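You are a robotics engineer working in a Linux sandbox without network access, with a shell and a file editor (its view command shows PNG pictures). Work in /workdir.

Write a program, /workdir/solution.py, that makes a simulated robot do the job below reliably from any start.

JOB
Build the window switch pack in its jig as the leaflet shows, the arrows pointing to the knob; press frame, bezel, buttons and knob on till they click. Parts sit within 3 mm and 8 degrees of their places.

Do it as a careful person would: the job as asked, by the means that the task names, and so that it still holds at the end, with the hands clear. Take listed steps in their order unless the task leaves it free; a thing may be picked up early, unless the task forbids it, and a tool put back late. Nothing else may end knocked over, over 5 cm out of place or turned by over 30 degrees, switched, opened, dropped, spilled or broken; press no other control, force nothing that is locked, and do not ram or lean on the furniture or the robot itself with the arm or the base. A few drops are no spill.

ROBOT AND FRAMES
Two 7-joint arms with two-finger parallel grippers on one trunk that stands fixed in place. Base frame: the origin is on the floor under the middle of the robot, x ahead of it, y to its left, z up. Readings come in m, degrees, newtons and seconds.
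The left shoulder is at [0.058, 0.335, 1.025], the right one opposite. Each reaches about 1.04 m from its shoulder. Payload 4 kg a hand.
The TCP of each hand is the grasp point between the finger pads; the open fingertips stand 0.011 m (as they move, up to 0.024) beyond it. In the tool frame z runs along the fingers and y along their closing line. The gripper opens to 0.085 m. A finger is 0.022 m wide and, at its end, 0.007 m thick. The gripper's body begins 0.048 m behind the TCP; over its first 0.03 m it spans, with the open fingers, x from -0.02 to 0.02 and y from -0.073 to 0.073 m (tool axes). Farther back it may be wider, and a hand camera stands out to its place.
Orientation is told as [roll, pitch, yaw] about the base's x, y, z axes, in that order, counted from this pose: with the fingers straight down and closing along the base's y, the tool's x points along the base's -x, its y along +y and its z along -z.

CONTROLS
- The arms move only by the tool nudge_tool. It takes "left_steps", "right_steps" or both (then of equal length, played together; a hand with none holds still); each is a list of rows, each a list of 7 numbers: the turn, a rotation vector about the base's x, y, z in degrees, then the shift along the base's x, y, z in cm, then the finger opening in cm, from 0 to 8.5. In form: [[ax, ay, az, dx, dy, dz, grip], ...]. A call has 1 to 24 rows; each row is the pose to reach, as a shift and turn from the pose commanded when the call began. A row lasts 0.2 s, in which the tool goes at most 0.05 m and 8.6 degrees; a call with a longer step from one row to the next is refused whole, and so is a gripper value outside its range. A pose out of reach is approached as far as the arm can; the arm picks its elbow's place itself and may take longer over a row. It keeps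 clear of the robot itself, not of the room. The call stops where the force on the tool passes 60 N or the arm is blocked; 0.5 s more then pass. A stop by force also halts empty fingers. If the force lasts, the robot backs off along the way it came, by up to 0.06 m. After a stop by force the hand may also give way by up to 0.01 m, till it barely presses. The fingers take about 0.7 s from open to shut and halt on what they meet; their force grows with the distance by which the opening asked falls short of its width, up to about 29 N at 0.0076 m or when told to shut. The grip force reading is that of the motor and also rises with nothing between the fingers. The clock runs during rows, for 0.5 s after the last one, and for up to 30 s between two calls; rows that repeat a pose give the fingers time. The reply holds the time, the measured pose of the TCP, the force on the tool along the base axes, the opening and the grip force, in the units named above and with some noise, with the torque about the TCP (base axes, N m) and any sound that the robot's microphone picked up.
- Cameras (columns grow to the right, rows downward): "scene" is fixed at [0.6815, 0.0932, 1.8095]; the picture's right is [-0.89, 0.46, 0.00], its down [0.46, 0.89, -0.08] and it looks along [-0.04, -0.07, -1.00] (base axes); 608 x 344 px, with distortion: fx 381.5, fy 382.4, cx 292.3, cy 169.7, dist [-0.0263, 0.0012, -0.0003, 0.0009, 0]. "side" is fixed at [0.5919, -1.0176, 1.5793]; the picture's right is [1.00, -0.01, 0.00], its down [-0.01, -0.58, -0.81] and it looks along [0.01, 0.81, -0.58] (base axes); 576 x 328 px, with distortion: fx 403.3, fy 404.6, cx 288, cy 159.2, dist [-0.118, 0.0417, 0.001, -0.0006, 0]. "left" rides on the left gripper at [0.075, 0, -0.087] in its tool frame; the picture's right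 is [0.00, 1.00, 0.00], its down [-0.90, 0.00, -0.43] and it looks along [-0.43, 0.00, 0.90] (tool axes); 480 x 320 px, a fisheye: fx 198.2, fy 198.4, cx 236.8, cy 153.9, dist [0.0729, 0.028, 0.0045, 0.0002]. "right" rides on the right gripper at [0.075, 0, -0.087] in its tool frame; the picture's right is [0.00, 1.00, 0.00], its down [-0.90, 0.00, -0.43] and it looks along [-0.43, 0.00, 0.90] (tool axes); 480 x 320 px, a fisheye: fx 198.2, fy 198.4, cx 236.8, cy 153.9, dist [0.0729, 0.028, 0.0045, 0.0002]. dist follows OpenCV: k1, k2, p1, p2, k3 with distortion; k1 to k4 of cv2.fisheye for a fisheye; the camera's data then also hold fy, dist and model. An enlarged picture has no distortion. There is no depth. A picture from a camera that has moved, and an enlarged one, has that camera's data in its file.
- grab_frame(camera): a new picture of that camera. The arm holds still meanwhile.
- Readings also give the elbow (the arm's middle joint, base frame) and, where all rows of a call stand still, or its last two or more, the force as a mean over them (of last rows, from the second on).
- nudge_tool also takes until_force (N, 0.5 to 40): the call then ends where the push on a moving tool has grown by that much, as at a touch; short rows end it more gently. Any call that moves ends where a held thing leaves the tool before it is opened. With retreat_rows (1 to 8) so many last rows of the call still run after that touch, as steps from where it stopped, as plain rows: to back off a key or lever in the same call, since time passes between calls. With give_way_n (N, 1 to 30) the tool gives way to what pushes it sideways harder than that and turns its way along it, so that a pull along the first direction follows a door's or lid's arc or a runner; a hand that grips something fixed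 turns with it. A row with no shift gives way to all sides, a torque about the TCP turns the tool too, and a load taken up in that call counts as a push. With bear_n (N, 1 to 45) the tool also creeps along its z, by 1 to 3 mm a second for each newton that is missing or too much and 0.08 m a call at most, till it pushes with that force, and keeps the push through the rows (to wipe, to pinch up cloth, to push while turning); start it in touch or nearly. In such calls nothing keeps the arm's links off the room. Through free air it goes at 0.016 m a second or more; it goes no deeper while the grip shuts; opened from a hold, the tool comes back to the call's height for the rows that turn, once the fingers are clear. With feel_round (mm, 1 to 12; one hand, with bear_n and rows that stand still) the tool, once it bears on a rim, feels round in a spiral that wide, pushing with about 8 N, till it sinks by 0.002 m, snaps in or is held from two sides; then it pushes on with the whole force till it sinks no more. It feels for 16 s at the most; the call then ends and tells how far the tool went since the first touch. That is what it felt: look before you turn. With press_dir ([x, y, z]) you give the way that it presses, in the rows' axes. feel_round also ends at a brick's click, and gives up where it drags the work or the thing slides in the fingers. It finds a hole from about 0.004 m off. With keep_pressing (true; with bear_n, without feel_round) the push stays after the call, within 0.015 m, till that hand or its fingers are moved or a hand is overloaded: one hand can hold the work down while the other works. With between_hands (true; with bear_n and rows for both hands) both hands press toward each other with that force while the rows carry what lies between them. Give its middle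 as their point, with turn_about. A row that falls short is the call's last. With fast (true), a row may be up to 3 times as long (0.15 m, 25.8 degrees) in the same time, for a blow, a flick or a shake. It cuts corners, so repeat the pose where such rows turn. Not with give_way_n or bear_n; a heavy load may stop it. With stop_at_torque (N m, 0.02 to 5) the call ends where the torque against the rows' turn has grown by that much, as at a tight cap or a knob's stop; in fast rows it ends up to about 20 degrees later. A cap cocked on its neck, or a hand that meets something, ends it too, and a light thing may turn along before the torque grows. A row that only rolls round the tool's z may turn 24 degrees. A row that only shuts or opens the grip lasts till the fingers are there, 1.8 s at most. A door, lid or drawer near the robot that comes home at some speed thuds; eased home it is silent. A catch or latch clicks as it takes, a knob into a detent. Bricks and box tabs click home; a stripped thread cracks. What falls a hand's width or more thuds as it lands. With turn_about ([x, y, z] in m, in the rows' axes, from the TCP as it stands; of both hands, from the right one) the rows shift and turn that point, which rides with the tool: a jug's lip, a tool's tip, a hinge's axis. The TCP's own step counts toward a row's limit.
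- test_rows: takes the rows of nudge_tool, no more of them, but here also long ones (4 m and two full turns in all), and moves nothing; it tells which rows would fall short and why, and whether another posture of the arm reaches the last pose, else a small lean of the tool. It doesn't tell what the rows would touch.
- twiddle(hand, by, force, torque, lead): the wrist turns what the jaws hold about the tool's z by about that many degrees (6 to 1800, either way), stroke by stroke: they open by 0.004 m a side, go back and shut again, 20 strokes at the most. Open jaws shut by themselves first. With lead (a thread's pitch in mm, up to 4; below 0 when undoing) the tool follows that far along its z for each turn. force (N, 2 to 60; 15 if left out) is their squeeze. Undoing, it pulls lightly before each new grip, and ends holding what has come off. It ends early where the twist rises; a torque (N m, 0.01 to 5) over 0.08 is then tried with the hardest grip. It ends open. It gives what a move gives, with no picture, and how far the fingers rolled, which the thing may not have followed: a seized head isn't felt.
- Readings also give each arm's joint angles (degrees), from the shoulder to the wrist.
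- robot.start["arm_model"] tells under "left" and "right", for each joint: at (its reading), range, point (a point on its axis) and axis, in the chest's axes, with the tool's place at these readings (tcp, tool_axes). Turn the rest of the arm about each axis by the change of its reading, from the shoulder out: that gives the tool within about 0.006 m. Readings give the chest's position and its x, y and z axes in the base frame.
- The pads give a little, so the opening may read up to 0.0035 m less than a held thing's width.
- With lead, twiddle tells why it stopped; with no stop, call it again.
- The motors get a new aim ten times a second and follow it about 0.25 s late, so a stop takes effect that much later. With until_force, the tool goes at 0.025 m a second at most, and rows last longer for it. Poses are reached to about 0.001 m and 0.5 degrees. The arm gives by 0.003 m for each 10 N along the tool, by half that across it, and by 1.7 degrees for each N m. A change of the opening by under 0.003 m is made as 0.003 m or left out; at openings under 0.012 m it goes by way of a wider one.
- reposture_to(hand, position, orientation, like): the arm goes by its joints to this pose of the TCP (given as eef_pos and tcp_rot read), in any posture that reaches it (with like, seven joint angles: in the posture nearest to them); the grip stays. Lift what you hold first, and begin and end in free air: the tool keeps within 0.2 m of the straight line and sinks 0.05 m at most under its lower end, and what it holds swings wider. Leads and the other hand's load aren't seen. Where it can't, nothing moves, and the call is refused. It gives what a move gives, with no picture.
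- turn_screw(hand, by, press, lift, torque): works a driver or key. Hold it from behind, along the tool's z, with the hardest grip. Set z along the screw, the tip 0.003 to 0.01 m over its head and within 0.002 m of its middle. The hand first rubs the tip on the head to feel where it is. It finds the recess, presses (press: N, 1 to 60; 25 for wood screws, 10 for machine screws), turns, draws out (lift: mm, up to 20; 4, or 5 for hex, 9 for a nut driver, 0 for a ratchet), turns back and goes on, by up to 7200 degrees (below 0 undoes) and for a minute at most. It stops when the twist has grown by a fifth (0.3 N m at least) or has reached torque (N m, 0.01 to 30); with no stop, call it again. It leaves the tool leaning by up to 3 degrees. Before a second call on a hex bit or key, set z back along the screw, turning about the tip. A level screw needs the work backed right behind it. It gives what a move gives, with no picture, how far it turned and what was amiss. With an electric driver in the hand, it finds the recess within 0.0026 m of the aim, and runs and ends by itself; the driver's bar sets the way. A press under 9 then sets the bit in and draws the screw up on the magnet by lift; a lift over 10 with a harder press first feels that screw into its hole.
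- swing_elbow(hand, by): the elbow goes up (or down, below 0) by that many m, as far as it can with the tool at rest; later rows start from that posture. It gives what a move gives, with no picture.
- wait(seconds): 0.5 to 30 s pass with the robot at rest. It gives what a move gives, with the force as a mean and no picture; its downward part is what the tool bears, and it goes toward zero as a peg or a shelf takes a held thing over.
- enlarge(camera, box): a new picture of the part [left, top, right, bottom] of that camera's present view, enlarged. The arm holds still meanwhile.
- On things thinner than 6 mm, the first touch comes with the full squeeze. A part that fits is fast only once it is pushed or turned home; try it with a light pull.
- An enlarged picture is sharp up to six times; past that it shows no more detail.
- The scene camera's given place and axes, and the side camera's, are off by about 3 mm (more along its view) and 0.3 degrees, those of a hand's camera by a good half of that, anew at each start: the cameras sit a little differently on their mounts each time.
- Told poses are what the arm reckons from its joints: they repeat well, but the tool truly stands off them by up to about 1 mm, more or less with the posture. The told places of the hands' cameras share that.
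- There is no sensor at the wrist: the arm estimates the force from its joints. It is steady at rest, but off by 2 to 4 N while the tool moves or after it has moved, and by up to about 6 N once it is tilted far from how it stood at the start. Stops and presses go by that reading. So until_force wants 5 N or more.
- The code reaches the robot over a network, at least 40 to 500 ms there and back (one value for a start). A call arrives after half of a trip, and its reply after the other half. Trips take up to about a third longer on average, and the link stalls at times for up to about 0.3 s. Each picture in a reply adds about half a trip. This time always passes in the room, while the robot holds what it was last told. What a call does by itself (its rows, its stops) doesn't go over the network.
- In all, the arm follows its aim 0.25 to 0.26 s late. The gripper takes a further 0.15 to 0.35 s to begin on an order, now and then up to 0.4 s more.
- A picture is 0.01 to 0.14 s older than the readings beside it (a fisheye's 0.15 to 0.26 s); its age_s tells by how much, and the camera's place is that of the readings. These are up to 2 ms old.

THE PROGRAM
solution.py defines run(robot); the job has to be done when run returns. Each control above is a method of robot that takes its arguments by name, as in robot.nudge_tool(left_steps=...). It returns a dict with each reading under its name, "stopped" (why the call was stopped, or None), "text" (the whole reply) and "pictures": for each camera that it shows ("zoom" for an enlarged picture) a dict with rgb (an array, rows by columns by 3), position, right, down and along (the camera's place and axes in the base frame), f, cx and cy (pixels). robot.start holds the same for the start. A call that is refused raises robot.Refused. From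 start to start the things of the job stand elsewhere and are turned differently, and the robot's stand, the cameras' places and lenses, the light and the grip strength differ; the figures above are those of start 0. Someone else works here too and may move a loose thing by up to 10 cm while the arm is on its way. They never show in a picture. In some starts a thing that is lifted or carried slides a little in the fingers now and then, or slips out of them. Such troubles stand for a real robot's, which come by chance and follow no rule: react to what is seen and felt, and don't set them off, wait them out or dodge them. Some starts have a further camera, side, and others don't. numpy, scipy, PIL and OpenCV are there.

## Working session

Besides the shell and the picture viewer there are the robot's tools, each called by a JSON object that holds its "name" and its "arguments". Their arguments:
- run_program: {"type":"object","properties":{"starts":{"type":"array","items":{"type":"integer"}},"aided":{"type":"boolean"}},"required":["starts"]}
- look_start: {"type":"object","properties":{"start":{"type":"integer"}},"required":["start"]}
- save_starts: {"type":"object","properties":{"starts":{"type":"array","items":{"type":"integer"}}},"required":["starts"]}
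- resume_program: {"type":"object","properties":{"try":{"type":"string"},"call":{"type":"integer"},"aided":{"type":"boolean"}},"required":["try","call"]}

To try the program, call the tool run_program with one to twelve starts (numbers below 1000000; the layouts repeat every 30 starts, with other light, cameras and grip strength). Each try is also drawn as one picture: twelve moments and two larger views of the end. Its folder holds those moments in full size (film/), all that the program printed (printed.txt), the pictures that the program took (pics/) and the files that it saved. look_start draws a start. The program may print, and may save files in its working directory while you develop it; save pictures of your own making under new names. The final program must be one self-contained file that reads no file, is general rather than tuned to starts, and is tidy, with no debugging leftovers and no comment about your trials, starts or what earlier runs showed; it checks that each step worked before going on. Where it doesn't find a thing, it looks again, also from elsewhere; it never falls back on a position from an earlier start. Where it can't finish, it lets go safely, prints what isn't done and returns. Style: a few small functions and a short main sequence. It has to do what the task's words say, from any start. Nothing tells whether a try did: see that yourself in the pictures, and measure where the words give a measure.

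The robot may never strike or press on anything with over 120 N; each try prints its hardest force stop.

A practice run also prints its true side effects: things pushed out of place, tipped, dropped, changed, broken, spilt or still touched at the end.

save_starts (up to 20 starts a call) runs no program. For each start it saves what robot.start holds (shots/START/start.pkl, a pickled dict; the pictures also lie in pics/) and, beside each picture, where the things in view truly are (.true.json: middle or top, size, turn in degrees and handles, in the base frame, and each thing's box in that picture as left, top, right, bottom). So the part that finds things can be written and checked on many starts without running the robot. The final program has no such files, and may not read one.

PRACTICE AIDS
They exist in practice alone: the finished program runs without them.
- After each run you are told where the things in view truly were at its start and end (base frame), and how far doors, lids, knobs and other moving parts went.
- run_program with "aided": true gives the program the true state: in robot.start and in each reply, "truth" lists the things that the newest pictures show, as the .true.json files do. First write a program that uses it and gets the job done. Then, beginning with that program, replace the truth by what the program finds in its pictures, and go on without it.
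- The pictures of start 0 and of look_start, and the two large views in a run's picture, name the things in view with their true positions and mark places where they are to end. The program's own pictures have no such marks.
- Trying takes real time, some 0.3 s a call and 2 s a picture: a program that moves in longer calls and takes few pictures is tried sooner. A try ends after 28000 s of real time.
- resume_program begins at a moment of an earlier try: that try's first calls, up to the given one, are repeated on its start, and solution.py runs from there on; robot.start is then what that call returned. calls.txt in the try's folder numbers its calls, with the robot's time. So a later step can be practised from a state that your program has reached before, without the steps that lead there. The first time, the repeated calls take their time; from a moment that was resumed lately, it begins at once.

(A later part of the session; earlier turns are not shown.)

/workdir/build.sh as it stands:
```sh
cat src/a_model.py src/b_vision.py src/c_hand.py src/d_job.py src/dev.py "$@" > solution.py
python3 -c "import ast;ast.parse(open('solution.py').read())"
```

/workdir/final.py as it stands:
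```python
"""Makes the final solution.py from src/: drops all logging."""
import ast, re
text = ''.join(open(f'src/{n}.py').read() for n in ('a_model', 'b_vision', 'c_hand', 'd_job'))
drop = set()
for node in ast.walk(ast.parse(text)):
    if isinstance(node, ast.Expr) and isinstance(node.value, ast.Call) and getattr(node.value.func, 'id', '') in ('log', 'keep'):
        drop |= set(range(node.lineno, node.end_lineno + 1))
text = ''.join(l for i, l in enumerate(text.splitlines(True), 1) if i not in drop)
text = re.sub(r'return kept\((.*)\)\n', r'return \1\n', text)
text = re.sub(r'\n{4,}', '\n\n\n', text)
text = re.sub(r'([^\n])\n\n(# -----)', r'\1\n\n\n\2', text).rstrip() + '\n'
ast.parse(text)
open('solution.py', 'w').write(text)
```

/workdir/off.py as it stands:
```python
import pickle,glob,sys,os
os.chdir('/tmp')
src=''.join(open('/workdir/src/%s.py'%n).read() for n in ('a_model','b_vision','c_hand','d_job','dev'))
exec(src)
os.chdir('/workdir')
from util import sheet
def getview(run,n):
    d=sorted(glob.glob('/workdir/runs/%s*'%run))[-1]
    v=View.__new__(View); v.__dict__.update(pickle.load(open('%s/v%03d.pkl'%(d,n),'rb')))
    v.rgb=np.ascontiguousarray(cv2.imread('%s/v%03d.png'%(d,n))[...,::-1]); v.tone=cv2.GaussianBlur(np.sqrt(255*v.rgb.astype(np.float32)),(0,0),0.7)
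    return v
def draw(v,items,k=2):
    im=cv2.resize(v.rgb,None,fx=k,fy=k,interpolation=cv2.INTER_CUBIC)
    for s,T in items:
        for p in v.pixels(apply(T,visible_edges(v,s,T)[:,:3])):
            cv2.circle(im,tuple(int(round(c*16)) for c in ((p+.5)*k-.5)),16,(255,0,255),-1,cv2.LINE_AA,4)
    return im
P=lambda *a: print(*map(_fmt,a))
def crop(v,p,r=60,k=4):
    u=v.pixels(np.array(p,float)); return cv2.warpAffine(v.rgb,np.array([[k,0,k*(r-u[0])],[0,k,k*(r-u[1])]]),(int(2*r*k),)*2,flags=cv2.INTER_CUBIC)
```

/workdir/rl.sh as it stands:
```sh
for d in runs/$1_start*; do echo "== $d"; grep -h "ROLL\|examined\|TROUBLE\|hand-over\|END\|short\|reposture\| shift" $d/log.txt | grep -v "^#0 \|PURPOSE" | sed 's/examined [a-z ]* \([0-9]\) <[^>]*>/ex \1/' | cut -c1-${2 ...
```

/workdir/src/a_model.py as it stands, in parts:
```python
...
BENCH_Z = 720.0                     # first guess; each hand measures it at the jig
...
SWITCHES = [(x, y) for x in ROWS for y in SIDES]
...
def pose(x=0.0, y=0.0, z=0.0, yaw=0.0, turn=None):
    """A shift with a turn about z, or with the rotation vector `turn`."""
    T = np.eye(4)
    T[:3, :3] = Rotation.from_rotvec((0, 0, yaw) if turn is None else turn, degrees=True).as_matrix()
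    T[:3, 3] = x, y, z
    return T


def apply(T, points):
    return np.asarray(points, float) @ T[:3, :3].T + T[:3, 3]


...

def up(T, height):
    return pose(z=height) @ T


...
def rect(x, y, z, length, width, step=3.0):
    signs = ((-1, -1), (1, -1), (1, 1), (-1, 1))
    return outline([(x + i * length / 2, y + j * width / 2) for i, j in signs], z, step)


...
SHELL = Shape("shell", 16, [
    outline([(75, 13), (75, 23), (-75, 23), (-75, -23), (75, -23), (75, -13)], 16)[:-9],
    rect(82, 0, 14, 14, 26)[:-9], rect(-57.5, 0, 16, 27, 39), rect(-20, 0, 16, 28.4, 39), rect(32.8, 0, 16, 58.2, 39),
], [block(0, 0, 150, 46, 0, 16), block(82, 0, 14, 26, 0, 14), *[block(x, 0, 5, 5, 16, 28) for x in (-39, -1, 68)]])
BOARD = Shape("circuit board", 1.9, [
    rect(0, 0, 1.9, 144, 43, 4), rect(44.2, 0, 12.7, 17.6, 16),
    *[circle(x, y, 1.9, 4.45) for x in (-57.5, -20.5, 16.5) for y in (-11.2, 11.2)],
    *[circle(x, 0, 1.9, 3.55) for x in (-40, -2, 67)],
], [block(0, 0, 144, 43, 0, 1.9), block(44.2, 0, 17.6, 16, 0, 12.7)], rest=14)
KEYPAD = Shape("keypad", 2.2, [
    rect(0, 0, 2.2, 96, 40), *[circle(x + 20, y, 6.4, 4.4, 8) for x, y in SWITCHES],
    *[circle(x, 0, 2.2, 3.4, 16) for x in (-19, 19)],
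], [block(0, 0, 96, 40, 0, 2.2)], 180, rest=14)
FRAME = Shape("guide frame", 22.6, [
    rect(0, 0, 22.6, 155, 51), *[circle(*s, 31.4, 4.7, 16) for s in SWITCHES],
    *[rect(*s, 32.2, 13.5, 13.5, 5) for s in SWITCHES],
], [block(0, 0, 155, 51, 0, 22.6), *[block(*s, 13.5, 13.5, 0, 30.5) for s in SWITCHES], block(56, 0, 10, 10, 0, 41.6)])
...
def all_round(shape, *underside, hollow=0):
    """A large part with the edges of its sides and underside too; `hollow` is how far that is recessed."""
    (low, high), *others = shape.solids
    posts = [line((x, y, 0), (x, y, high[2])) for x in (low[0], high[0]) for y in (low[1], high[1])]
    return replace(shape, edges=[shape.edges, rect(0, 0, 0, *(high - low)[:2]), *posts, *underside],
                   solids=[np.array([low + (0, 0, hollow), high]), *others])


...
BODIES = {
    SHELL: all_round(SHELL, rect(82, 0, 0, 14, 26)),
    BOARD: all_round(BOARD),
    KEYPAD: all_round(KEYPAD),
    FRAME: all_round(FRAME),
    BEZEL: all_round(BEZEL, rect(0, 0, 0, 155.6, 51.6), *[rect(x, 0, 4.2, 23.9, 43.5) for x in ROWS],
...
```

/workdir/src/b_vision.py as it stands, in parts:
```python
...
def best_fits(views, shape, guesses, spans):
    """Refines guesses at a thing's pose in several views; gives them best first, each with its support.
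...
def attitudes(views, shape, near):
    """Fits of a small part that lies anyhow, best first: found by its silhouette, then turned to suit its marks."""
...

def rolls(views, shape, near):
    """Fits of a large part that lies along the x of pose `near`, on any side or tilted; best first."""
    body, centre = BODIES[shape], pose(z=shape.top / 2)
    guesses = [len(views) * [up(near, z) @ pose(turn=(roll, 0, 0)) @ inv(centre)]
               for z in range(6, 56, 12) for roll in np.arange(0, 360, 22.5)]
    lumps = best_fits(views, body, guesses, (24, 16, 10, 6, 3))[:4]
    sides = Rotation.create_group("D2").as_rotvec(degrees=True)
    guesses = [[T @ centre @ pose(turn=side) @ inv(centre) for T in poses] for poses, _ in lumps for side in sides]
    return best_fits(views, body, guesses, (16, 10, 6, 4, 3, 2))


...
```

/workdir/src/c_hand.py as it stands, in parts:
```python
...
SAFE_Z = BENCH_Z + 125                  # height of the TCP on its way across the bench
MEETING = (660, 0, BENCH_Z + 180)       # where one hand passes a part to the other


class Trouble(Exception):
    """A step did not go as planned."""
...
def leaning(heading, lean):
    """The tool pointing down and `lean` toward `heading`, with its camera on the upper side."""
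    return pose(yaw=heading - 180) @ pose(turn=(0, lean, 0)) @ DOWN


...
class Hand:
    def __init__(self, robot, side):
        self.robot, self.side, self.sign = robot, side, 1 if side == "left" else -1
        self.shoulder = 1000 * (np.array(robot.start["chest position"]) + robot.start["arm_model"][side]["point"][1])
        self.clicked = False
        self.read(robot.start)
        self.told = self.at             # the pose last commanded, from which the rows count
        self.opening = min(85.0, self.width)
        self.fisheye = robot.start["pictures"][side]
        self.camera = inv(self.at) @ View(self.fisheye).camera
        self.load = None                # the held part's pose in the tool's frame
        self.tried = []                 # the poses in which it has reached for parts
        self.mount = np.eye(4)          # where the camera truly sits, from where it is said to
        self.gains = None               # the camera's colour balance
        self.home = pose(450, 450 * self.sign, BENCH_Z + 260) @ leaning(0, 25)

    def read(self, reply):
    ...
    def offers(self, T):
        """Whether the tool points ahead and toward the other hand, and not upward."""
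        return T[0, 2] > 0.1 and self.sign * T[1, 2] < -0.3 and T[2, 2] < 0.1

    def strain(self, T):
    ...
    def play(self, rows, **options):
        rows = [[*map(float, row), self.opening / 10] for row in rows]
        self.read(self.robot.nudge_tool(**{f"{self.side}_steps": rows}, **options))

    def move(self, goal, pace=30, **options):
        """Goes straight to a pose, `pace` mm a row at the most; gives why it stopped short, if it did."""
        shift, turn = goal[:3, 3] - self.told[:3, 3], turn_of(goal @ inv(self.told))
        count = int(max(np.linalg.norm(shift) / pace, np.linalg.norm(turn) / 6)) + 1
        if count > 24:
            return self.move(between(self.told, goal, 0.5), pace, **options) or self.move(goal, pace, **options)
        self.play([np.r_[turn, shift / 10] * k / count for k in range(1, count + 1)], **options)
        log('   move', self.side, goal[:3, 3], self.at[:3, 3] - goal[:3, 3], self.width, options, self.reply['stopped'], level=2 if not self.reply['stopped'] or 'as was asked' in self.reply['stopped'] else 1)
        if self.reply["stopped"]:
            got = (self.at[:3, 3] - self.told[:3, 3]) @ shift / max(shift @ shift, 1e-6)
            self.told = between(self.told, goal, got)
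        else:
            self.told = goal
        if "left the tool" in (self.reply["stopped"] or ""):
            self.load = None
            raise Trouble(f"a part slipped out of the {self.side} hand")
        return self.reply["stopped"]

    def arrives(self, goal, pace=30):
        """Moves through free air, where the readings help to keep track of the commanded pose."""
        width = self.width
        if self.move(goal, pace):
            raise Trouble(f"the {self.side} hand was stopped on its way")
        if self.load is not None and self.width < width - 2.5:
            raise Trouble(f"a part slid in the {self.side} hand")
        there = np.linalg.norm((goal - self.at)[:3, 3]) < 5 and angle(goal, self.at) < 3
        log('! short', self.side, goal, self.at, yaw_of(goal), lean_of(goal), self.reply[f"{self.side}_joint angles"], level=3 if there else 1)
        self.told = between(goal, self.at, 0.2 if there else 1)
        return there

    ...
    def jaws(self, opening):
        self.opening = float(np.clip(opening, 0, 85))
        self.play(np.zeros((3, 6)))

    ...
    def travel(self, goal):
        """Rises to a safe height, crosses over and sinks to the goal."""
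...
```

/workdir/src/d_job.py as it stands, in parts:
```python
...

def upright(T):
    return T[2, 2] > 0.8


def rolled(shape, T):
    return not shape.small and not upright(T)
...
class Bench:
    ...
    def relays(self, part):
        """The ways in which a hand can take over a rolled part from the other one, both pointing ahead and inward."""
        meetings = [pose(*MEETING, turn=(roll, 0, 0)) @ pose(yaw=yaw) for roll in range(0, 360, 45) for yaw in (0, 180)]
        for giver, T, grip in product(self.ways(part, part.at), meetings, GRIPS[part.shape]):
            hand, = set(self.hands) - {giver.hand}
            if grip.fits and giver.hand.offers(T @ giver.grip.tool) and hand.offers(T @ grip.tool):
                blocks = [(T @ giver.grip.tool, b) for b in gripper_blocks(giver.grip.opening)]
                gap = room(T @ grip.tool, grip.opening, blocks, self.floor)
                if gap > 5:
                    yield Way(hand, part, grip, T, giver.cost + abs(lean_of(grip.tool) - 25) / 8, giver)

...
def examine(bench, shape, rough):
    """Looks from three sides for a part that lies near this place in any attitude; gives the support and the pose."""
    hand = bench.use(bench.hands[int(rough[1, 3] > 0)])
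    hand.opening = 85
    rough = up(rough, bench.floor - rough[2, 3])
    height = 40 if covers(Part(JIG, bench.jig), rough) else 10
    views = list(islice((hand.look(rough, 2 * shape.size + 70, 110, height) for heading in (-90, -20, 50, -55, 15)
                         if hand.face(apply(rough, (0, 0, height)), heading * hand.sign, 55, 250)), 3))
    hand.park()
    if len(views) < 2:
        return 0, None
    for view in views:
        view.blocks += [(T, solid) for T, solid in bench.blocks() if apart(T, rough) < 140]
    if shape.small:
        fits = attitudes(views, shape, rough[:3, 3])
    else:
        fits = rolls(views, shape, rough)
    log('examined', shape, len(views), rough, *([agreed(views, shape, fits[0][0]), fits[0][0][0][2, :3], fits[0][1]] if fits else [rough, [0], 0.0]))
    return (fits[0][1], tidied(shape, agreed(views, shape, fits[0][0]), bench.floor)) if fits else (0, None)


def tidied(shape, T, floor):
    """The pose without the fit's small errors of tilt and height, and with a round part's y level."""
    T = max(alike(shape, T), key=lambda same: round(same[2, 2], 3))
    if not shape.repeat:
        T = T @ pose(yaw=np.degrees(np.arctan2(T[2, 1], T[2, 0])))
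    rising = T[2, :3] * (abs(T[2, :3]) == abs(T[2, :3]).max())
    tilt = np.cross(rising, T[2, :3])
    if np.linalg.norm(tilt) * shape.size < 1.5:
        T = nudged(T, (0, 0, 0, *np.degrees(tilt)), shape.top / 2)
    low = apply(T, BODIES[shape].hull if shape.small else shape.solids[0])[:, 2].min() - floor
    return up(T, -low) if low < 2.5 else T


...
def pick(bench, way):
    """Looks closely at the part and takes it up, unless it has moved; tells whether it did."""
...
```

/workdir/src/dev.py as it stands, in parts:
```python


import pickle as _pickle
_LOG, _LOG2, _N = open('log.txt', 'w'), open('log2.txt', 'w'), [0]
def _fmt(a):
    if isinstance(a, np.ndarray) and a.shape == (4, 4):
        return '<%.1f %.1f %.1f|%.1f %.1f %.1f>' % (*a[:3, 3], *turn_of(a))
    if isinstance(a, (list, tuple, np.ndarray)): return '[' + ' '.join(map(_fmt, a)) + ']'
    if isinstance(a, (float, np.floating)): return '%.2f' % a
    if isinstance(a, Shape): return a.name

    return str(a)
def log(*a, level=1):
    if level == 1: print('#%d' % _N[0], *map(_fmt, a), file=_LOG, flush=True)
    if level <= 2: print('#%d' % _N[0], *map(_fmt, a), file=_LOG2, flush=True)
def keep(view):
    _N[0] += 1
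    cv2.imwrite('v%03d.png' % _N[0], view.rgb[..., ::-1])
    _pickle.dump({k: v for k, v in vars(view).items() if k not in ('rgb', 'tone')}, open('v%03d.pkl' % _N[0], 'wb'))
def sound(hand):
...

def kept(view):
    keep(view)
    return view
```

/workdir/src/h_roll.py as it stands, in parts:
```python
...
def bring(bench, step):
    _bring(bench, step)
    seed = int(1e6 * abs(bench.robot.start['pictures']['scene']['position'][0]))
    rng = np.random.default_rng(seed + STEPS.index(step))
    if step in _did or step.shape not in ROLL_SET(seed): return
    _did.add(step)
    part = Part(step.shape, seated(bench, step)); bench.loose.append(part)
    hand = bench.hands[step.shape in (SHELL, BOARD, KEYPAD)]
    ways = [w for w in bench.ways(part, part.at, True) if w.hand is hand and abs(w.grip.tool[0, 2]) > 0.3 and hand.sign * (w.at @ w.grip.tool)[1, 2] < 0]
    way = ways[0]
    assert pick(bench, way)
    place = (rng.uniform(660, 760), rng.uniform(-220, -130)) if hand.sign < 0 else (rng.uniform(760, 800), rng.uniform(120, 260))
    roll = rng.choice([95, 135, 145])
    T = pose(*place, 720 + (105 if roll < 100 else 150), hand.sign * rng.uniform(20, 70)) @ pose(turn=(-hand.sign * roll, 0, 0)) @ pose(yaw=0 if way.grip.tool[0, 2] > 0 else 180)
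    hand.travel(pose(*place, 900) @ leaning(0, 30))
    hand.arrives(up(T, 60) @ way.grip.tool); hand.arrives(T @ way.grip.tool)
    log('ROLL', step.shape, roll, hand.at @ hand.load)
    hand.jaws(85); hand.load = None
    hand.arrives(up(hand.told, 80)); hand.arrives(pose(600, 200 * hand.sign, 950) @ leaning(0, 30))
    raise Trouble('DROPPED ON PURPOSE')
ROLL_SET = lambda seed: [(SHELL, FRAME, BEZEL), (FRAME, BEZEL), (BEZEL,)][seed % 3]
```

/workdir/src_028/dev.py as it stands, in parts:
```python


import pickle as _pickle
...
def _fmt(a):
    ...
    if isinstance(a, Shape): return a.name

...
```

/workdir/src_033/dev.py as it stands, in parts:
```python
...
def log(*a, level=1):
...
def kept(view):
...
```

View /workdir/my/d.png

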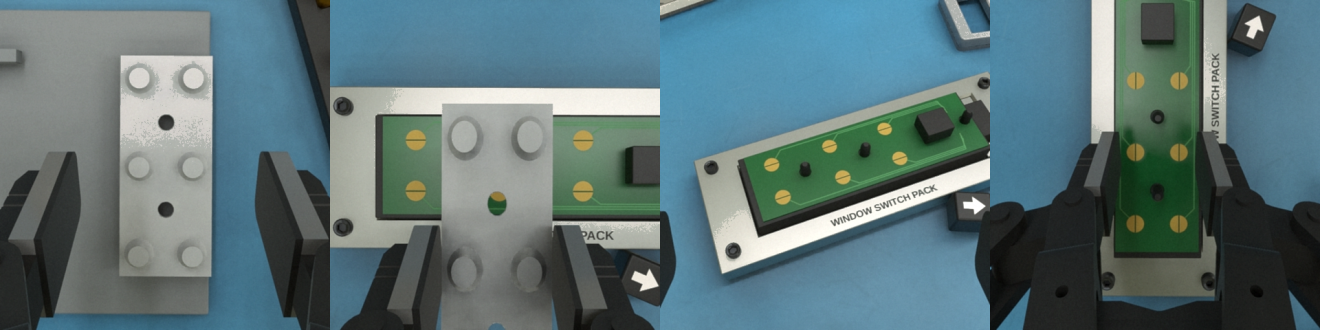

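```bash
cd /workdir && grep "^#2[4-8] " runs/035_start501/log2.txt | grep -v "search" | cut -c1-250 | head -16; echo; echo "widths at slip stop and on the next move:"; for f in runs/0{23,24,26,28,29,31,35}_start*/log2.txt; do awk -v f=$f '/ grip /{g=$3" "$4" F"$5} /left the tool/ && /move/{s=$0; sub(/.*\] /,"",s); split(s,a," "); w=a[1]; n=1; next} n&&/ move /{s=$0; sub(/.*\] /,"",s); split(s,a," "); print f, "grip", g, "| at stop", w, "| next", a[1]; n=0}' $f; done | sed 's/runs\///; s/\/log2.txt//'; echo keypad grips; grep -h " grip 40" runs/0{28,29,31}_start*/log.txt | awk '{printf "%s/%s ", $4, $5}'
```

```text
#24 locate keypad left [[<-0.5 0.8 0.0|-0.0 0.0 0.2> 1.00] [<-38.6 0.7 0.0|0.0 -0.0 0.2> 0.74]]
#24    move left [668.53 296.45 778.74] [-0.43 -0.35 0.16] 50.30 {} None
#24    move left [668.53 296.45 754.74] [-0.23 0.15 0.26] 50.30 {'until_force': 8} None
#24 down <668.5 296.4 754.7|111.3 -115.2 24.7> 25.00 [-0.23 0.15 0.26] 618.74 [0.50 1.30 -1.30]
#24 grip 40 32.00 4.40
#24    move left [668.53 296.45 779.74] [-0.23 -0.15 -0.14] 32.00 {} None
#24    move left [668.48 296.42 845.00] [-0.78 -0.12 0.00] 32.00 {} stopped in row 3 (left hand): the held thing left the tool; the commanded pose is now the measured one
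#24 TROUBLE a part slipped out of the left hand
#24 == 2 keypad
#24    move left [678.51 65.86 845.00] [-0.01 0.64 -0.10] 32.00 {} None
#24    move left [678.51 65.86 838.49] [-1.11 0.34 -0.19] 32.00 {} None
#25 sight left <-0.6 0.2 0.2|-0.0 0.0 0.2> 0.76
#26 locate keypad left []
#26    move left [678.28 65.93 845.00] [0.12 -0.23 0.10] 32.00 {} None
#26    move left [450.00 450.00 980.00] [-0.70 0.00 0.70] 32.00 {} None
#27 heard left [heard: thud, thud]

widths at slip stop and on the next move:
023_start19 grip 56 56.00 F30.60 | at stop 45.60 | next 53.60
023_start21 grip 9.60 9.90 F35.70 | at stop 0.00 | next 8.10
029_start27 grip 43 42.70 F27.50 | at stop 33.90 | next 42.00
029_start27 grip 51 50.80 F26.20 | at stop 42.00 | next 42.30
029_start29 grip 9 8.80 F30.70 | at stop 0.00 | next 8.00
029_start29 grip 22 22.10 F26.20 | at stop 12.80 | next 20.80
029_start405 grip 9.60 10.10 F38.50 | at stop 0.00 | next 8.00
031_start420 grip 56 56.00 F26.90 | at stop 46.70 | next 54.80
031_start439 grip 14 14.00 F23.40 | at stop 5.90 | next 14.00
035_start501 grip 40 32.00 F4.40 | at stop 32.00 | next 32.00
keypad grips
31.90/3.70 33.90/2.60 33.50/2.80 34.00/2.20 33.60/2.20 34.00/2.70 33.60/2.50 34.70/1.80 32.40/2.90 34.00/2.60 31.90/3.80 33.70/2.50 32.30/2.80 31.50/3.20 34.00/2.50 32.50/3.20 32.50/3.10 32.00/3.20 33.70/2.50 34.00/1.80 33.20/3.00 31.90/3.80 33.60/2.50 33.90/1.70 31.90/3.60 34.00/2.00 
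```

```bash
cd /workdir
python3 - <<'EOF'
def sub(path, old, new):
    s = open(path).read()
    assert s.count(old) == 1, (path, old, s.count(old))
    open(path, 'w').write(s.replace(old, new))

sub('src/c_hand.py', '''        self.play([np.r_[turn, shift / 10] * k / count for k in range(1, count + 1)], **options)
''', '''        width = self.width
        self.play([np.r_[turn, shift / 10] * k / count for k in range(1, count + 1)], **options)
''')
sub('src/c_hand.py', '''            self.load = None
            raise Trouble(f"a part slipped out of the {self.side} hand")
''', '''            if self.width < width - 2.5:        # else it may still hang between the fingers
                self.load = None
            raise Trouble(f"a part slipped from the {self.side} hand's grip")
''')
sub('src/c_hand.py', '''        """Whether the tool points ahead and toward the other hand, and not upward."""
        return T[0, 2] > 0.1 and self.sign * T[1, 2] < -0.3 and T[2, 2] < 0.1
''', '''        """Whether the tool points down and toward the other hand."""
        return T[2, 2] < -0.4 and self.sign * T[1, 2] < -0.3
''')
sub('src/c_hand.py', '''MEETING = (660, 0, BENCH_Z + 180)       # where one hand passes a part to the other
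''', '''MEETING = pose(620, 0, BENCH_Z + 200, turn=(0, 55, 0))      # where one hand passes a part to the other
''')
sub('src/d_job.py', '''        """The ways in which a hand can take over a rolled part from the other one, both pointing ahead and inward."""
        meetings = [pose(*MEETING, turn=(roll, 0, 0)) @ pose(yaw=yaw) for roll in range(0, 360, 45) for yaw in (0, 180)]
''', '''        """The ways in which a hand can take over a rolled part from the other one."""
        meetings = [MEETING @ pose(turn=(roll, 0, 0)) @ pose(yaw=yaw) for roll in range(0, 360, 45) for yaw in (0, 180)]
''')
sub('src/a_model.py', '''    BOARD: all_round(BOARD),
    KEYPAD: all_round(KEYPAD),
''', '')
sub('src/b_vision.py', '''def rolls(views, shape, near):
    """Fits of a large part that lies along the x of pose `near`, on any side or tilted; best first."""
''', '''def tilts(views, shape, near):
    """Fits of a large part that lies face up along the x of pose `near`, maybe propped on something."""
    guesses = [len(views) * [up(near, z) @ pose(turn=turn)] for z in range(0, 50, 8)
               for turn in ((0, 0, 0), (20, 0, 0), (-20, 0, 0), (0, 10, 0), (0, -10, 0), (0, 0, 180))]
    guesses = [poses for poses, _ in best_fits(views, shape, guesses, (16, 10, 6, 3)) if upright(poses[0])]
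    return best_fits(views, shape, guesses[:10], (6, 4, 3, 2))


def rolls(views, shape, near):
    """Fits of a large part that lies along the x of pose `near` on any of its sides, best first."""
''')
sub('src/d_job.py', '''    if shape.small:
        fits = attitudes(views, shape, rough[:3, 3])
    else:
        fits = rolls(views, shape, rough)
''', '''    fits = attitudes(views, shape, rough[:3, 3])[:1] if shape.small else tilts(views, shape, rough)[:1]
    if not shape.small and shape in BODIES:
        fits += [(poses, share) for poses, share in rolls(views, shape, rough)[:1] if share > 0.8]
    fits.sort(key=lambda result: -result[1])
''')
sub('src/d_job.py', '''def upright(T):
    return T[2, 2] > 0.8


''', '')
sub('src/a_model.py', '''def up(T, height):''', '''def upright(T):
    return T[2, 2] > 0.8


def up(T, height):''')
sub('src/d_job.py', '''    low = apply(T, BODIES[shape].hull if shape.small else shape.solids[0])[:, 2].min() - floor
''', '''    low = apply(T, BODIES[shape].hull if shape.small else [(0, 0, 0), (0, 0, shape.top)])[:, 2].min() - floor
''')
s=open('src/h_roll.py').read()
a=s.index("    hand = bench.hands[step.shape"); b=s.index("    raise Trouble('DROPPED")
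s=s[:a]+'''    hand = bench.hands[0]
    flip = rng.random() < 0.55
    ways = [w for w in bench.ways(part, part.at, True) if w.hand is hand and abs(w.grip.tool[0, 2]) > 0.7 and (w.at @ w.grip.tool)[1, 2] < 0]
    way = ways[0]
    assert pick(bench, way)
    if flip:
        x, y = (rng.uniform(640, 700), rng.uniform(-40, -10)) if step.shape is SHELL else (rng.uniform(660, 700), rng.uniform(-100, -85))
        if step.shape is SHELL: x, y = 715, 120
        tool = pose(x, y, 900) @ leaning(-90 + rng.uniform(-12, 12), -58)
    else:
        x, y = (715, 20) if step.shape is SHELL else (rng.uniform(660, 720), rng.uniform(-190, -160))
        tool = pose(x, y, 900) @ pose(yaw=rng.uniform(-75, -30)) @ pose(turn=(58, 0, 0)) @ leaning(0, 48)
        tool = pose(x, y, 900) @ pose(yaw=rng.uniform(-75, -30)) @ pose(turn=(0, 12, 0)) @ pose(turn=(66, 0, 0)) @ leaning(0, 48)
    hand.travel(pose(x, y, 930) @ leaning(-70, 25))
    hand.arrives(up(tool, 30)); hand.arrives(tool)
    hand.move(up(tool, -110 if flip else -75), 4, until_force=6)
    log('ROLL', step.shape, flip, hand.at @ hand.load)
    hand.jaws(85); hand.load = None
    hand.arrives(hand.told @ pose(z=-50)); hand.arrives(up(hand.told, 80)); hand.arrives(pose(600, -200, 950) @ leaning(-40, 30))
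'''+s[b:]
open('src/h_roll.py','w').write(s)
EOF
sh build.sh src/h_roll.py
```

```text
(no output)
```

{"name": "run_program", "arguments": {"starts": [500,502]}}

```text
start 500: the program crashed; ended at 161 s after 92 calls; force stops 0; side effects: none; picture: runs/036_start500/film.png
truly, at the start (base frame, m): black base shell middle [0.858, 0.301, 0.734], turned -86.0 degrees; green circuit board middle [0.743, 0.222, 0.74], turned -101.0 degrees; grey keypad middle [0.664, 0.238, 0.737], turned -101.0 degrees; yellow pusher middle [0.599, 0.326, 0.736], turned -94.0 degrees; yellow pusher middle [0.597, 0.296, 0.736], turned -94.0 degrees; yellow pusher middle [0.595, 0.266, 0.736], turned -94.0 degrees; yellow pusher middle [0.593, 0.236, 0.736], turned -94.0 degrees; yellow pusher middle [0.591, 0.206, 0.736], turned -94.0 degrees; yellow pusher middle [0.589, 0.176, 0.736], turned -94.0 degrees; white guide frame middle [0.711, -0.208, 0.741], turned -93.0 degrees; silver bezel middle [0.826, -0.195, 0.726], turned -83.0 degrees; red lock button middle [0.57, -0.039, 0.73], turned -45.0 degrees; green unlock button middle [0.598, -0.207, 0.73], turned -94.0 degrees; black window button middle [0.662, 0.06, 0.73], turned -71.0 degrees; black window button middle [0.6, 0.071, 0.73], turned -74.0 degrees; black window button middle [0.659, -0.075, 0.73], turned -116.0 degrees
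truly, at the end (base frame, m): black base shell middle [0.715, 0.038, 0.744], turned -90.0 degrees; green circuit board middle [0.743, 0.222, 0.74], turned -101.0 degrees; grey keypad middle [0.664, 0.238, 0.737], turned -101.0 degrees; yellow pusher middle [0.599, 0.326, 0.736], turned -94.0 degrees; yellow pusher middle [0.597, 0.296, 0.736], turned -94.0 degrees; yellow pusher middle [0.595, 0.266, 0.736], turned -94.0 degrees; yellow pusher middle [0.593, 0.236, 0.736], turned -94.0 degrees; yellow pusher middle [0.591, 0.206, 0.736], turned -94.0 degrees; yellow pusher middle [0.589, 0.176, 0.736], turned -94.0 degrees; white guide frame middle [0.711, -0.208, 0.741], turned -93.0 degrees; silver bezel middle [0.826, -0.195, 0.726], turned -83.0 degrees; red lock button middle [0.57, -0.039, 0.73], turned -45.0 degrees; green unlock button middle [0.598, -0.207, 0.73], turned -94.0 degrees; black window button middle [0.662, 0.06, 0.73], turned -71.0 degrees; black window button middle [0.6, 0.071, 0.73], turned -74.0 degrees; black window button middle [0.659, -0.075, 0.73], turned -116.0 degrees
Traceback (most recent call last):
  File "solution.py", line 1372, in run
    install(bench, step)
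    ~~~~~~~^^^^^^^^^^^^^
  File "solution.py", line 1350, in install
    bring(bench, step)
    ~~~~~^^^^^^^^^^^^^
  File "solution.py", line 1429, in bring
    way = ways[0]
          ~~~~^^^
IndexError: list index out of range

start 502: the program crashed; ended at 408 s after 232 calls; force stops 0; side effects: none; picture: runs/036_start502/film.png
truly, at the start (base frame, m): black base shell middle [0.832, 0.204, 0.734], turned -81.0 degrees; green circuit board middle [0.741, 0.269, 0.74], turned -85.0 degrees; grey keypad middle [0.661, 0.263, 0.737], turned -85.0 degrees; yellow pusher middle [0.552, 0.305, 0.736], turned -81.0 degrees; yellow pusher middle [0.557, 0.275, 0.736], turned -81.0 degrees; yellow pusher middle [0.562, 0.245, 0.736], turned -81.0 degrees; yellow pusher middle [0.566, 0.216, 0.736], turned -81.0 degrees; yellow pusher middle [0.571, 0.186, 0.736], turned -81.0 degrees; yellow pusher middle [0.575, 0.156, 0.736], turned -81.0 degrees; white guide frame middle [0.688, -0.182, 0.741], turned -107.0 degrees; silver bezel middle [0.829, -0.139, 0.726], turned -78.0 degrees; red lock button middle [0.545, -0.122, 0.73], turned -72.0 degrees; green unlock button middle [0.592, -0.197, 0.73], turned -108.0 degrees; black window button middle [0.619, 0.094, 0.73], turned -56.0 degrees; black window button middle [0.568, 0.052, 0.73], turned -117.0 degrees; black window button middle [0.605, -0.041, 0.73], turned -104.0 degrees
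truly, at the end (base frame, m): black base shell middle [0.715, 0.038, 0.744], turned -90.0 degrees; green circuit board middle [0.715, 0.043, 0.752], turned -90.0 degrees; grey keypad middle [0.715, 0.065, 0.751], turned -90.0 degrees; yellow pusher middle [0.552, 0.305, 0.736], turned -81.0 degrees; yellow pusher middle [0.557, 0.275, 0.736], turned -81.0 degrees; yellow pusher middle [0.562, 0.245, 0.736], turned -81.0 degrees; yellow pusher middle [0.566, 0.216, 0.736], turned -81.0 degrees; yellow pusher middle [0.571, 0.186, 0.736], turned -81.0 degrees; yellow pusher middle [0.575, 0.156, 0.736], turned -81.0 degrees; white guide frame middle [0.716, 0.044, 0.762], turned -90.0 degrees; silver bezel middle [0.829, -0.139, 0.726], turned -78.0 degrees; red lock button middle [0.545, -0.122, 0.73], turned -72.0 degrees; green unlock button middle [0.592, -0.197, 0.73], turned -108.0 degrees; black window button middle [0.619, 0.094, 0.73], turned -56.0 degrees; black window button middle [0.568, 0.052, 0.73], turned -117.0 degrees; black window button middle [0.605, -0.041, 0.73], turned -104.0 degrees
Mishap with the circuit board: a part slipped from the left hand's grip
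Traceback (most recent call last):
  File "solution.py", line 1372, in run
    install(bench, step)
    ~~~~~~~^^^^^^^^^^^^^
  File "solution.py", line 1350, in install
    bring(bench, step)
    ~~~~~^^^^^^^^^^^^^
  File "solution.py", line 1429, in bring
    way = ways[0]
          ~~~~^^^
IndexError: list index out of range
```

```bash
cd /workdir && sed -i 's/and (w.at @ w.grip.tool)\[1, 2\] < 0\]/]/; s/abs(w.grip.tool\[0, 2\]) > 0.7/abs(w.grip.tool[0, 2]) > 0.6/; s/    way = ways\[0\]/    way = max(ways, key=lambda w: abs(w.grip.tool[0, 2]))/' src/h_roll.py && sh build.sh src/h_roll.py
```

```text
(no output)
```

{"name": "run_program", "arguments": {"starts": [500,502]}}

```text
start 500: the program ran to its end; ended at 2027 s after 918 calls; force stops 0; side effects: none; picture: runs/037_start500/film.png
truly, at the start (base frame, m): black base shell middle [0.858, 0.301, 0.734], turned -86.0 degrees; green circuit board middle [0.743, 0.222, 0.74], turned -101.0 degrees; grey keypad middle [0.664, 0.238, 0.737], turned -101.0 degrees; yellow pusher middle [0.599, 0.326, 0.736], turned -94.0 degrees; yellow pusher middle [0.597, 0.296, 0.736], turned -94.0 degrees; yellow pusher middle [0.595, 0.266, 0.736], turned -94.0 degrees; yellow pusher middle [0.593, 0.236, 0.736], turned -94.0 degrees; yellow pusher middle [0.591, 0.206, 0.736], turned -94.0 degrees; yellow pusher middle [0.589, 0.176, 0.736], turned -94.0 degrees; white guide frame middle [0.711, -0.208, 0.741], turned -93.0 degrees; silver bezel middle [0.826, -0.195, 0.726], turned -83.0 degrees; red lock button middle [0.57, -0.039, 0.73], turned -45.0 degrees; green unlock button middle [0.598, -0.207, 0.73], turned -94.0 degrees; black window button middle [0.662, 0.06, 0.73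], turned -71.0 degrees; black window button middle [0.6, 0.071, 0.73], turned -74.0 degrees; black window button middle [0.659, -0.075, 0.73], turned -116.0 degrees
truly, at the end (base frame, m): black base shell middle [0.715, 0.038, 0.744], turned -90.0 degrees; green circuit board middle [0.714, 0.044, 0.752], turned -90.0 degrees; grey keypad middle [0.715, 0.065, 0.751], turned -90.0 degrees; yellow pusher middle [0.599, 0.326, 0.736], turned -94.0 degrees; yellow pusher middle [0.597, 0.296, 0.736], turned -94.0 degrees; yellow pusher middle [0.595, 0.266, 0.736], turned -94.0 degrees; yellow pusher middle [0.593, 0.236, 0.736], turned -94.0 degrees; yellow pusher middle [0.591, 0.206, 0.736], turned -94.0 degrees; yellow pusher middle [0.589, 0.176, 0.736], turned -94.0 degrees; white guide frame middle [0.715, 0.045, 0.761], turned -90.0 degrees; silver bezel middle [0.715, 0.045, 0.766], turned -90.0 degrees; red lock button middle [0.57, -0.039, 0.73], turned -45.0 degrees; green unlock button middle [0.598, -0.207, 0.73], turned -94.0 degrees; black window button middle [0.662, 0.06, 0.73], turned -71.0 degrees; black window button middle [0.6, 0.071, 0.73], turned -74.0 degrees; black window button middle [0.664, -0.071, 0.73], turned -131.0 degrees
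Mishap with the shell: it found no way there; nothing moved
Mishap with the guide frame: DROPPED ON PURPOSE
Mishap with the guide frame: there is no way to get at the guide frame
Mishap with the guide frame: there is no way to get at the guide frame
Mishap with the guide frame: there is no way to get at the guide frame
Mishap with the guide frame: the guide frame doesn't sit in its place
Mishap with the guide frame: the guide frame is no longer where it was
Mishap with the guide frame: the guide frame is no longer where it was
Mishap with the guide frame: the guide frame is no longer where it was
Mishap with the bezel: DROPPED ON PURPOSE

start 502: the program ran to its end; ended at 1197 s after 615 calls; force stops 0; side effects: none; picture: runs/037_start502/film.png
truly, at the start (base frame, m): black base shell middle [0.832, 0.204, 0.734], turned -81.0 degrees; green circuit board middle [0.741, 0.269, 0.74], turned -85.0 degrees; grey keypad middle [0.661, 0.263, 0.737], turned -85.0 degrees; yellow pusher middle [0.552, 0.305, 0.736], turned -81.0 degrees; yellow pusher middle [0.557, 0.275, 0.736], turned -81.0 degrees; yellow pusher middle [0.562, 0.245, 0.736], turned -81.0 degrees; yellow pusher middle [0.566, 0.216, 0.736], turned -81.0 degrees; yellow pusher middle [0.571, 0.186, 0.736], turned -81.0 degrees; yellow pusher middle [0.575, 0.156, 0.736], turned -81.0 degrees; white guide frame middle [0.688, -0.182, 0.741], turned -107.0 degrees; silver bezel middle [0.829, -0.139, 0.726], turned -78.0 degrees; red lock button middle [0.545, -0.122, 0.73], turned -72.0 degrees; green unlock button middle [0.592, -0.197, 0.73], turned -108.0 degrees; black window button middle [0.619, 0.094, 0.73], turned -56.0 degrees; black window button middle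 [0.568, 0.052, 0.73], turned -117.0 degrees; black window button middle [0.605, -0.041, 0.73], turned -104.0 degrees
truly, at the end (base frame, m): black base shell middle [0.715, 0.038, 0.744], turned -90.0 degrees; green circuit board middle [0.715, 0.044, 0.752], turned -90.0 degrees; grey keypad middle [0.715, 0.065, 0.751], turned -90.0 degrees; yellow pusher middle [0.552, 0.305, 0.736], turned -81.0 degrees; yellow pusher middle [0.557, 0.275, 0.736], turned -81.0 degrees; yellow pusher middle [0.562, 0.245, 0.736], turned -81.0 degrees; yellow pusher middle [0.566, 0.216, 0.736], turned -81.0 degrees; yellow pusher middle [0.571, 0.186, 0.736], turned -81.0 degrees; yellow pusher middle [0.575, 0.156, 0.736], turned -81.0 degrees; white guide frame middle [0.715, 0.045, 0.761], turned -90.0 degrees; silver bezel middle [0.715, 0.045, 0.766], turned -90.0 degrees; red lock button middle [0.545, -0.122, 0.73], turned -72.0 degrees; green unlock button middle [0.592, -0.197, 0.73], turned -108.0 degrees; black window button middle [0.619, 0.094, 0.73], turned -56.0 degrees; black window button middle [0.568, 0.052, 0.73], turned -117.0 degrees; black window button middle [0.621, 0.04, 0.73], turned -89.0 degrees
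Mishap with the shell: the shell doesn't sit in the hand as it should
Mishap with the guide frame: DROPPED ON PURPOSE
Mishap with the guide frame: there is no way to get at the guide frame
Mishap with the guide frame: there is no way to get at the guide frame
Mishap with the bezel: DROPPED ON PURPOSE
```

```bash
cd /workdir; sh rl.sh 037 150 24
```

```text
== runs/037_start500
#18 ! short right <715.0 120.0 930.0|133.6 -93.5 29.6> <713.9 92.3 879.0|164.8 -41.9 37.1> -70.00 25.00 [43.20 78.10 57.40 2.30 -33.50 91.00 -67.40]
#18 ! short right <713.9 92.3 920.0|164.8 -41.9 37.1> <711.4 91.6 900.0|165.1 -42.3 37.5> -28.60 25.30 [43.10 76.60 57.20 1.70 -33.30 92.50 -67.30]
#18 TROUBLE it found no way there; nothing moved
#36 ROLL guide frame True <674.2 -64.7 821.2|87.6 -75.8 66.4>
#42 reposture right <449.9 -450.0 980.0|-175.5 -0.2 -38.9> [-40.90 4.90 -16.60 121.10 -16.90 32.50 37.30] None
#42 ex 3 <695.6 -128.2 768.1|134.8 -110.3 -16.6> [-0.09 0.19 -0.98] 0.92
#43 TROUBLE there is no way to get at the guide frame
#49 reposture right <450.3 -449.8 980.1|175.5 0.1 39.1> [-41.40 4.80 -17.60 121.30 -16.10 32.00 36.30] None
#49 ex 3 <696.0 -127.7 768.5|134.9 -110.2 -16.7> [-0.09 0.19 -0.98] 0.91
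#50 TROUBLE there is no way to get at the guide frame
#56 reposture right <450.1 -449.9 979.8|175.6 0.2 38.9> [-40.20 4.90 -16.30 121.20 -16.20 32.20 36.60] None
#56 ex 3 <695.9 -127.9 768.4|134.8 -110.3 -16.6> [-0.09 0.19 -0.98] 0.92
#57 TROUBLE there is no way to get at the guide frame
#63 reposture right <449.6 -449.7 980.3|175.6 -0.2 39.1> [-38.40 4.60 -14.30 121.40 -16.80 32.10 36.90] None
#63 ex 3 <696.0 -127.7 768.6|-106.8 -130.7 7.4> [0.09 -0.19 -0.98] 0.91
#64 hand-over right 50.70 50.70 [-1.90 -1.50 1.80] [-17.30 50.50 -33.90 102.10 -82.20 33.40 2.50] [-14.80 39.00 -37.90 108.80 -88.50 22.40 -1.30]
#67 TROUBLE the guide frame doesn't sit in its place
#73 reposture left <449.9 450.1 980.5|175.4 -0.2 39.4> [-40.80 4.80 -16.40 121.30 -17.40 32.30 37.90] None
#73 ex 3 <713.0 49.3 751.3|-0.8 1.1 90.2> [-0.02 0.00 1.00] 0.76
#76 reposture right <450.2 -450.3 980.0|-175.7 -0.3 -38.8> [-33.40 4.60 -8.80 121.20 -17.90 32.70 38.20] None
#76 ex 3 <817.8 -192.4 726.8|-0.7 -0.4 -82.8> [0.01 -0.00 1.00] 0.43
#81 reposture right <450.2 -449.6 979.6|175.4 -0.3 38.4> [-33.30 4.50 -9.30 121.40 -16.50 32.30 36.20] None
#81 ex 3 <821.9 -222.0 727.2|-0.3 0.7 97.3> [-0.01 0.01 1.00] 0.37
#84 ex 3 <938.9 -90.6 716.2|-2.6 -5.1 90.9> [0.03 -0.08 1.00] 0.39
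== runs/037_start502
#15 TROUBLE the shell doesn't sit in the hand as it should
#38 ROLL guide frame True <672.6 -52.6 820.9|89.1 -75.2 67.3>
#44 reposture right <450.1 -449.8 980.4|-175.7 0.3 -38.8> [-39.60 4.70 -15.50 121.10 -16.40 32.50 36.40] None
#44 ex 3 <651.9 -115.2 752.7|102.2 115.8 33.5> [-0.01 0.54 -0.84] 0.84
#45 shift window button right <605.4 -41.4 719.3|0.0 -0.0 -103.4> [0.00 0.00 1.00] <620.0 40.0 719.3|0.0 0.0 -89.8> [0.00 0.00 1.00]
#47 shift window button right <598.5 -40.5 719.3|-0.0 0.0 -94.1> [0.00 -0.00 1.00] <620.0 40.0 719.3|0.0 0.0 -89.8> [0.00 0.00 1.00]
#49 TROUBLE there is no way to get at the guide frame
#55 reposture left <450.0 450.0 980.2|-175.7 0.3 -38.8> [-40.30 4.80 -16.40 121.10 -16.10 32.40 36.40] None
#55 ex 3 <710.7 44.9 745.9|8.7 -9.4 -89.8> [0.01 0.20 0.98] 0.41
#58 reposture right <450.4 -449.8 980.3|175.7 -0.0 38.8> [-41.00 4.90 -17.30 121.10 -15.70 32.20 35.70] None
#58 ex 3 <652.0 -115.2 752.7|102.2 115.8 33.6> [-0.01 0.54 -0.84] 0.85
#59 TROUBLE there is no way to get at the guide frame
#65 reposture left <449.8 450.2 980.1|-175.7 0.1 -38.9> [-40.10 4.80 -16.10 121.20 -16.40 32.20 36.60] None
#65 ex 3 <711.0 45.8 744.1|8.2 -9.0 -89.8> [0.01 0.19 0.98] 0.40
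#68 reposture right <449.4 -450.1 980.1|-175.6 0.1 -39.1> [-39.00 4.70 -14.70 121.30 -17.00 32.30 37.20] None
#68 ex 3 <652.0 -114.9 757.2|-118.7 104.9 -26.0> [0.01 -0.45 -0.89] 0.88
#69 hand-over left 50.90 50.90 [2.50 1.30 3.40] [-16.90 50.30 -33.20 102.30 -83.10 33.80 3.20] [-30.50 58.20 -64.60 105.90 -50.20 9.70 -23.60]
#73 shift bezel right <829.7 -138.6 719.3|-0.0 -0.0 -77.6> [0.00 -0.00 1.00] <730.0 -160.0 719.3|0.0 0.0 -89.8> [0.00 0.00 1.00]
#80 ROLL bezel False <715.4 -169.3 813.5|-19.6 -77.6 108.6>
#86 reposture right <450.0 -450.0 979.7|-175.7 0.3 -38.8> [-39.70 4.90 -15.70 121.10 -16.40 32.40 36.40] None
#86 ex 3 <742.6 -142.7 728.8|-9.2 -19.0 122.3> [0.01 -0.30 0.95] 0.99
#92 END 5 
```

```bash
cd /workdir; python3 - <<'EOF'
import cv2, numpy as np
ims=[cv2.resize(cv2.imread('runs/037_start%s/v%03d.png'%n),(400,400),interpolation=cv2.INTER_AREA) for n in ((500,40),(500,41),(502,43))]
cv2.imwrite('my/d.png',np.hstack(ims))
EOF
```

```text
(no output)
```

View /workdir/my/d.png

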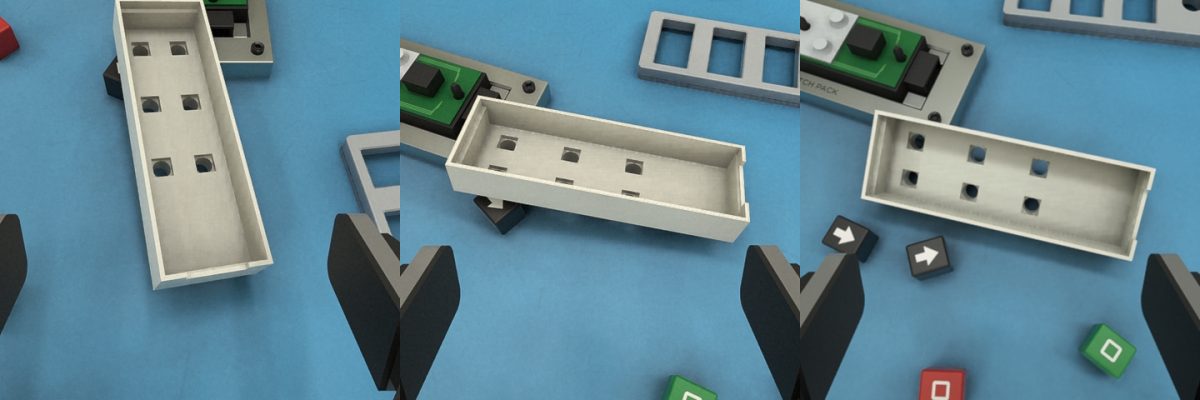

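```bash
cd /workdir && cat > t22.py <<'EOF'
exec(open('/workdir/off.py').read())
sets=[[getview('037_start500',n) for n in (40,41,42)],[getview('037_start502',n) for n in (42,43,44)]]
T0=[pose(695.6,-128.2,768.1,turn=(134.8,-110.3,-16.6)),pose(652,-114.9,757.2,turn=(-118.7,104.9,-26))]
for h,w,inner in ((19,9.6,2.2),(20,9.6,2.2),(20.5,9.6,2.2),(21,9.6,2.2),(20.5,9,2.2),(20.5,10.2,2.2),(20.5,9.6,1.8),(20.5,9.6,2.6)):
    body=all_round(FRAME,rect(0,0,0,155-2*inner,51-2*inner),*[rect(*s,h,w,w,2) for s in SWITCHES],hollow=h)
    P(h,w,inner,[[best_fits(v,body,[3*[T@pose(yaw=y)]],(16,10,6,4,3,2))[0][1] for y in (0,180)] for v,T in zip(sets,T0)])
EOF
python3 t22.py; head -24 t14.py | cut -c1-220
```

```text
19 9.60 2.20 [[0.93 0.93] [0.88 0.88]]
20 9.60 2.20 [[0.93 0.93] [0.87 0.88]]
20.50 9.60 2.20 [[0.93 0.93] [0.87 0.88]]
21 9.60 2.20 [[0.93 0.93] [0.87 0.88]]
20.50 9 2.20 [[0.93 0.93] [0.87 0.88]]
20.50 10.20 2.20 [[0.93 0.93] [0.87 0.88]]
20.50 9.60 1.80 [[0.90 0.90] [0.81 0.82]]
20.50 9.60 2.60 [[0.84 0.83] [0.86 0.86]]
# mixed layouts + one displaced part: does the planner always have a way?
exec(open('/workdir/off.py').read())
import time,types,json
N={'black base shell':(SHELL,7),'green circuit board':(BOARD,0),'grey keypad':(KEYPAD,0),'yellow pusher':(PUSHER,0),'white guide frame':(FRAME,0),'silver bezel':(BEZEL,0),'red lock button':(RED,0),'green unlock button':(
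def layout(s):
    L=[]
    for f in glob.glob('shots/%d/pics/*.true.json'%s)+glob.glob('shots/%d/pics/*.true.json'%(s+300)):
        for t in json.load(open(f))['things']:
            if t['name'] in N:
                sh,dx=N[t['name']]; T=pose(1e3*t['centre'][0],1e3*t['centre'][1],720+sh.rest,t['yaw'])@pose(-dx)
                if all(apart(T,p.at)>3 or p.shape is not sh for p in L): L.append(Part(sh,T))
    return L
LL=[layout(s) for s in range(30)]
JP=Part(JIG,pose(715,40,720,-90))
def rim(p): h=p.shape.solids[0][1,:2]; return apply(p.at,rect(7 if p.shape is SHELL else 0,0,0,2*h[0]+(14 if p.shape is SHELL else 0),2*h[1],3)[:,:3])
def dist(a,b):
    if apart(a.at,b.at)>220: return 99
    return min(np.linalg.norm(np.maximum(abs(apply(inv(y.at),rim(x))[:,:2])-y.shape.solids[0][1,:2],0),axis=1).min() for x,y in ((a,b),(b,a)))
group=lambda p: {BOARD:'s',KEYPAD:'s',PUSHER:'r',RACK:'r'}.get(p.shape,id(p))
if __name__=='__main__':
  if sys.argv[1]=='gaps':
    P(sorted(round(min(dist(a,b) for a in L+[JP] for b in L if group(a)!=group(b))) for L in LL))
    for sh in (SHELL,BOARD,FRAME,BEZEL,KNOB,GREEN,ARROW,RACK):
        A=np.array([[*p.at[:2,3],yaw_of(p.at)] for L in LL for p in L if p.shape is sh]); P(sh,len(A),A.min(0).round(),A.max(0).round())
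```

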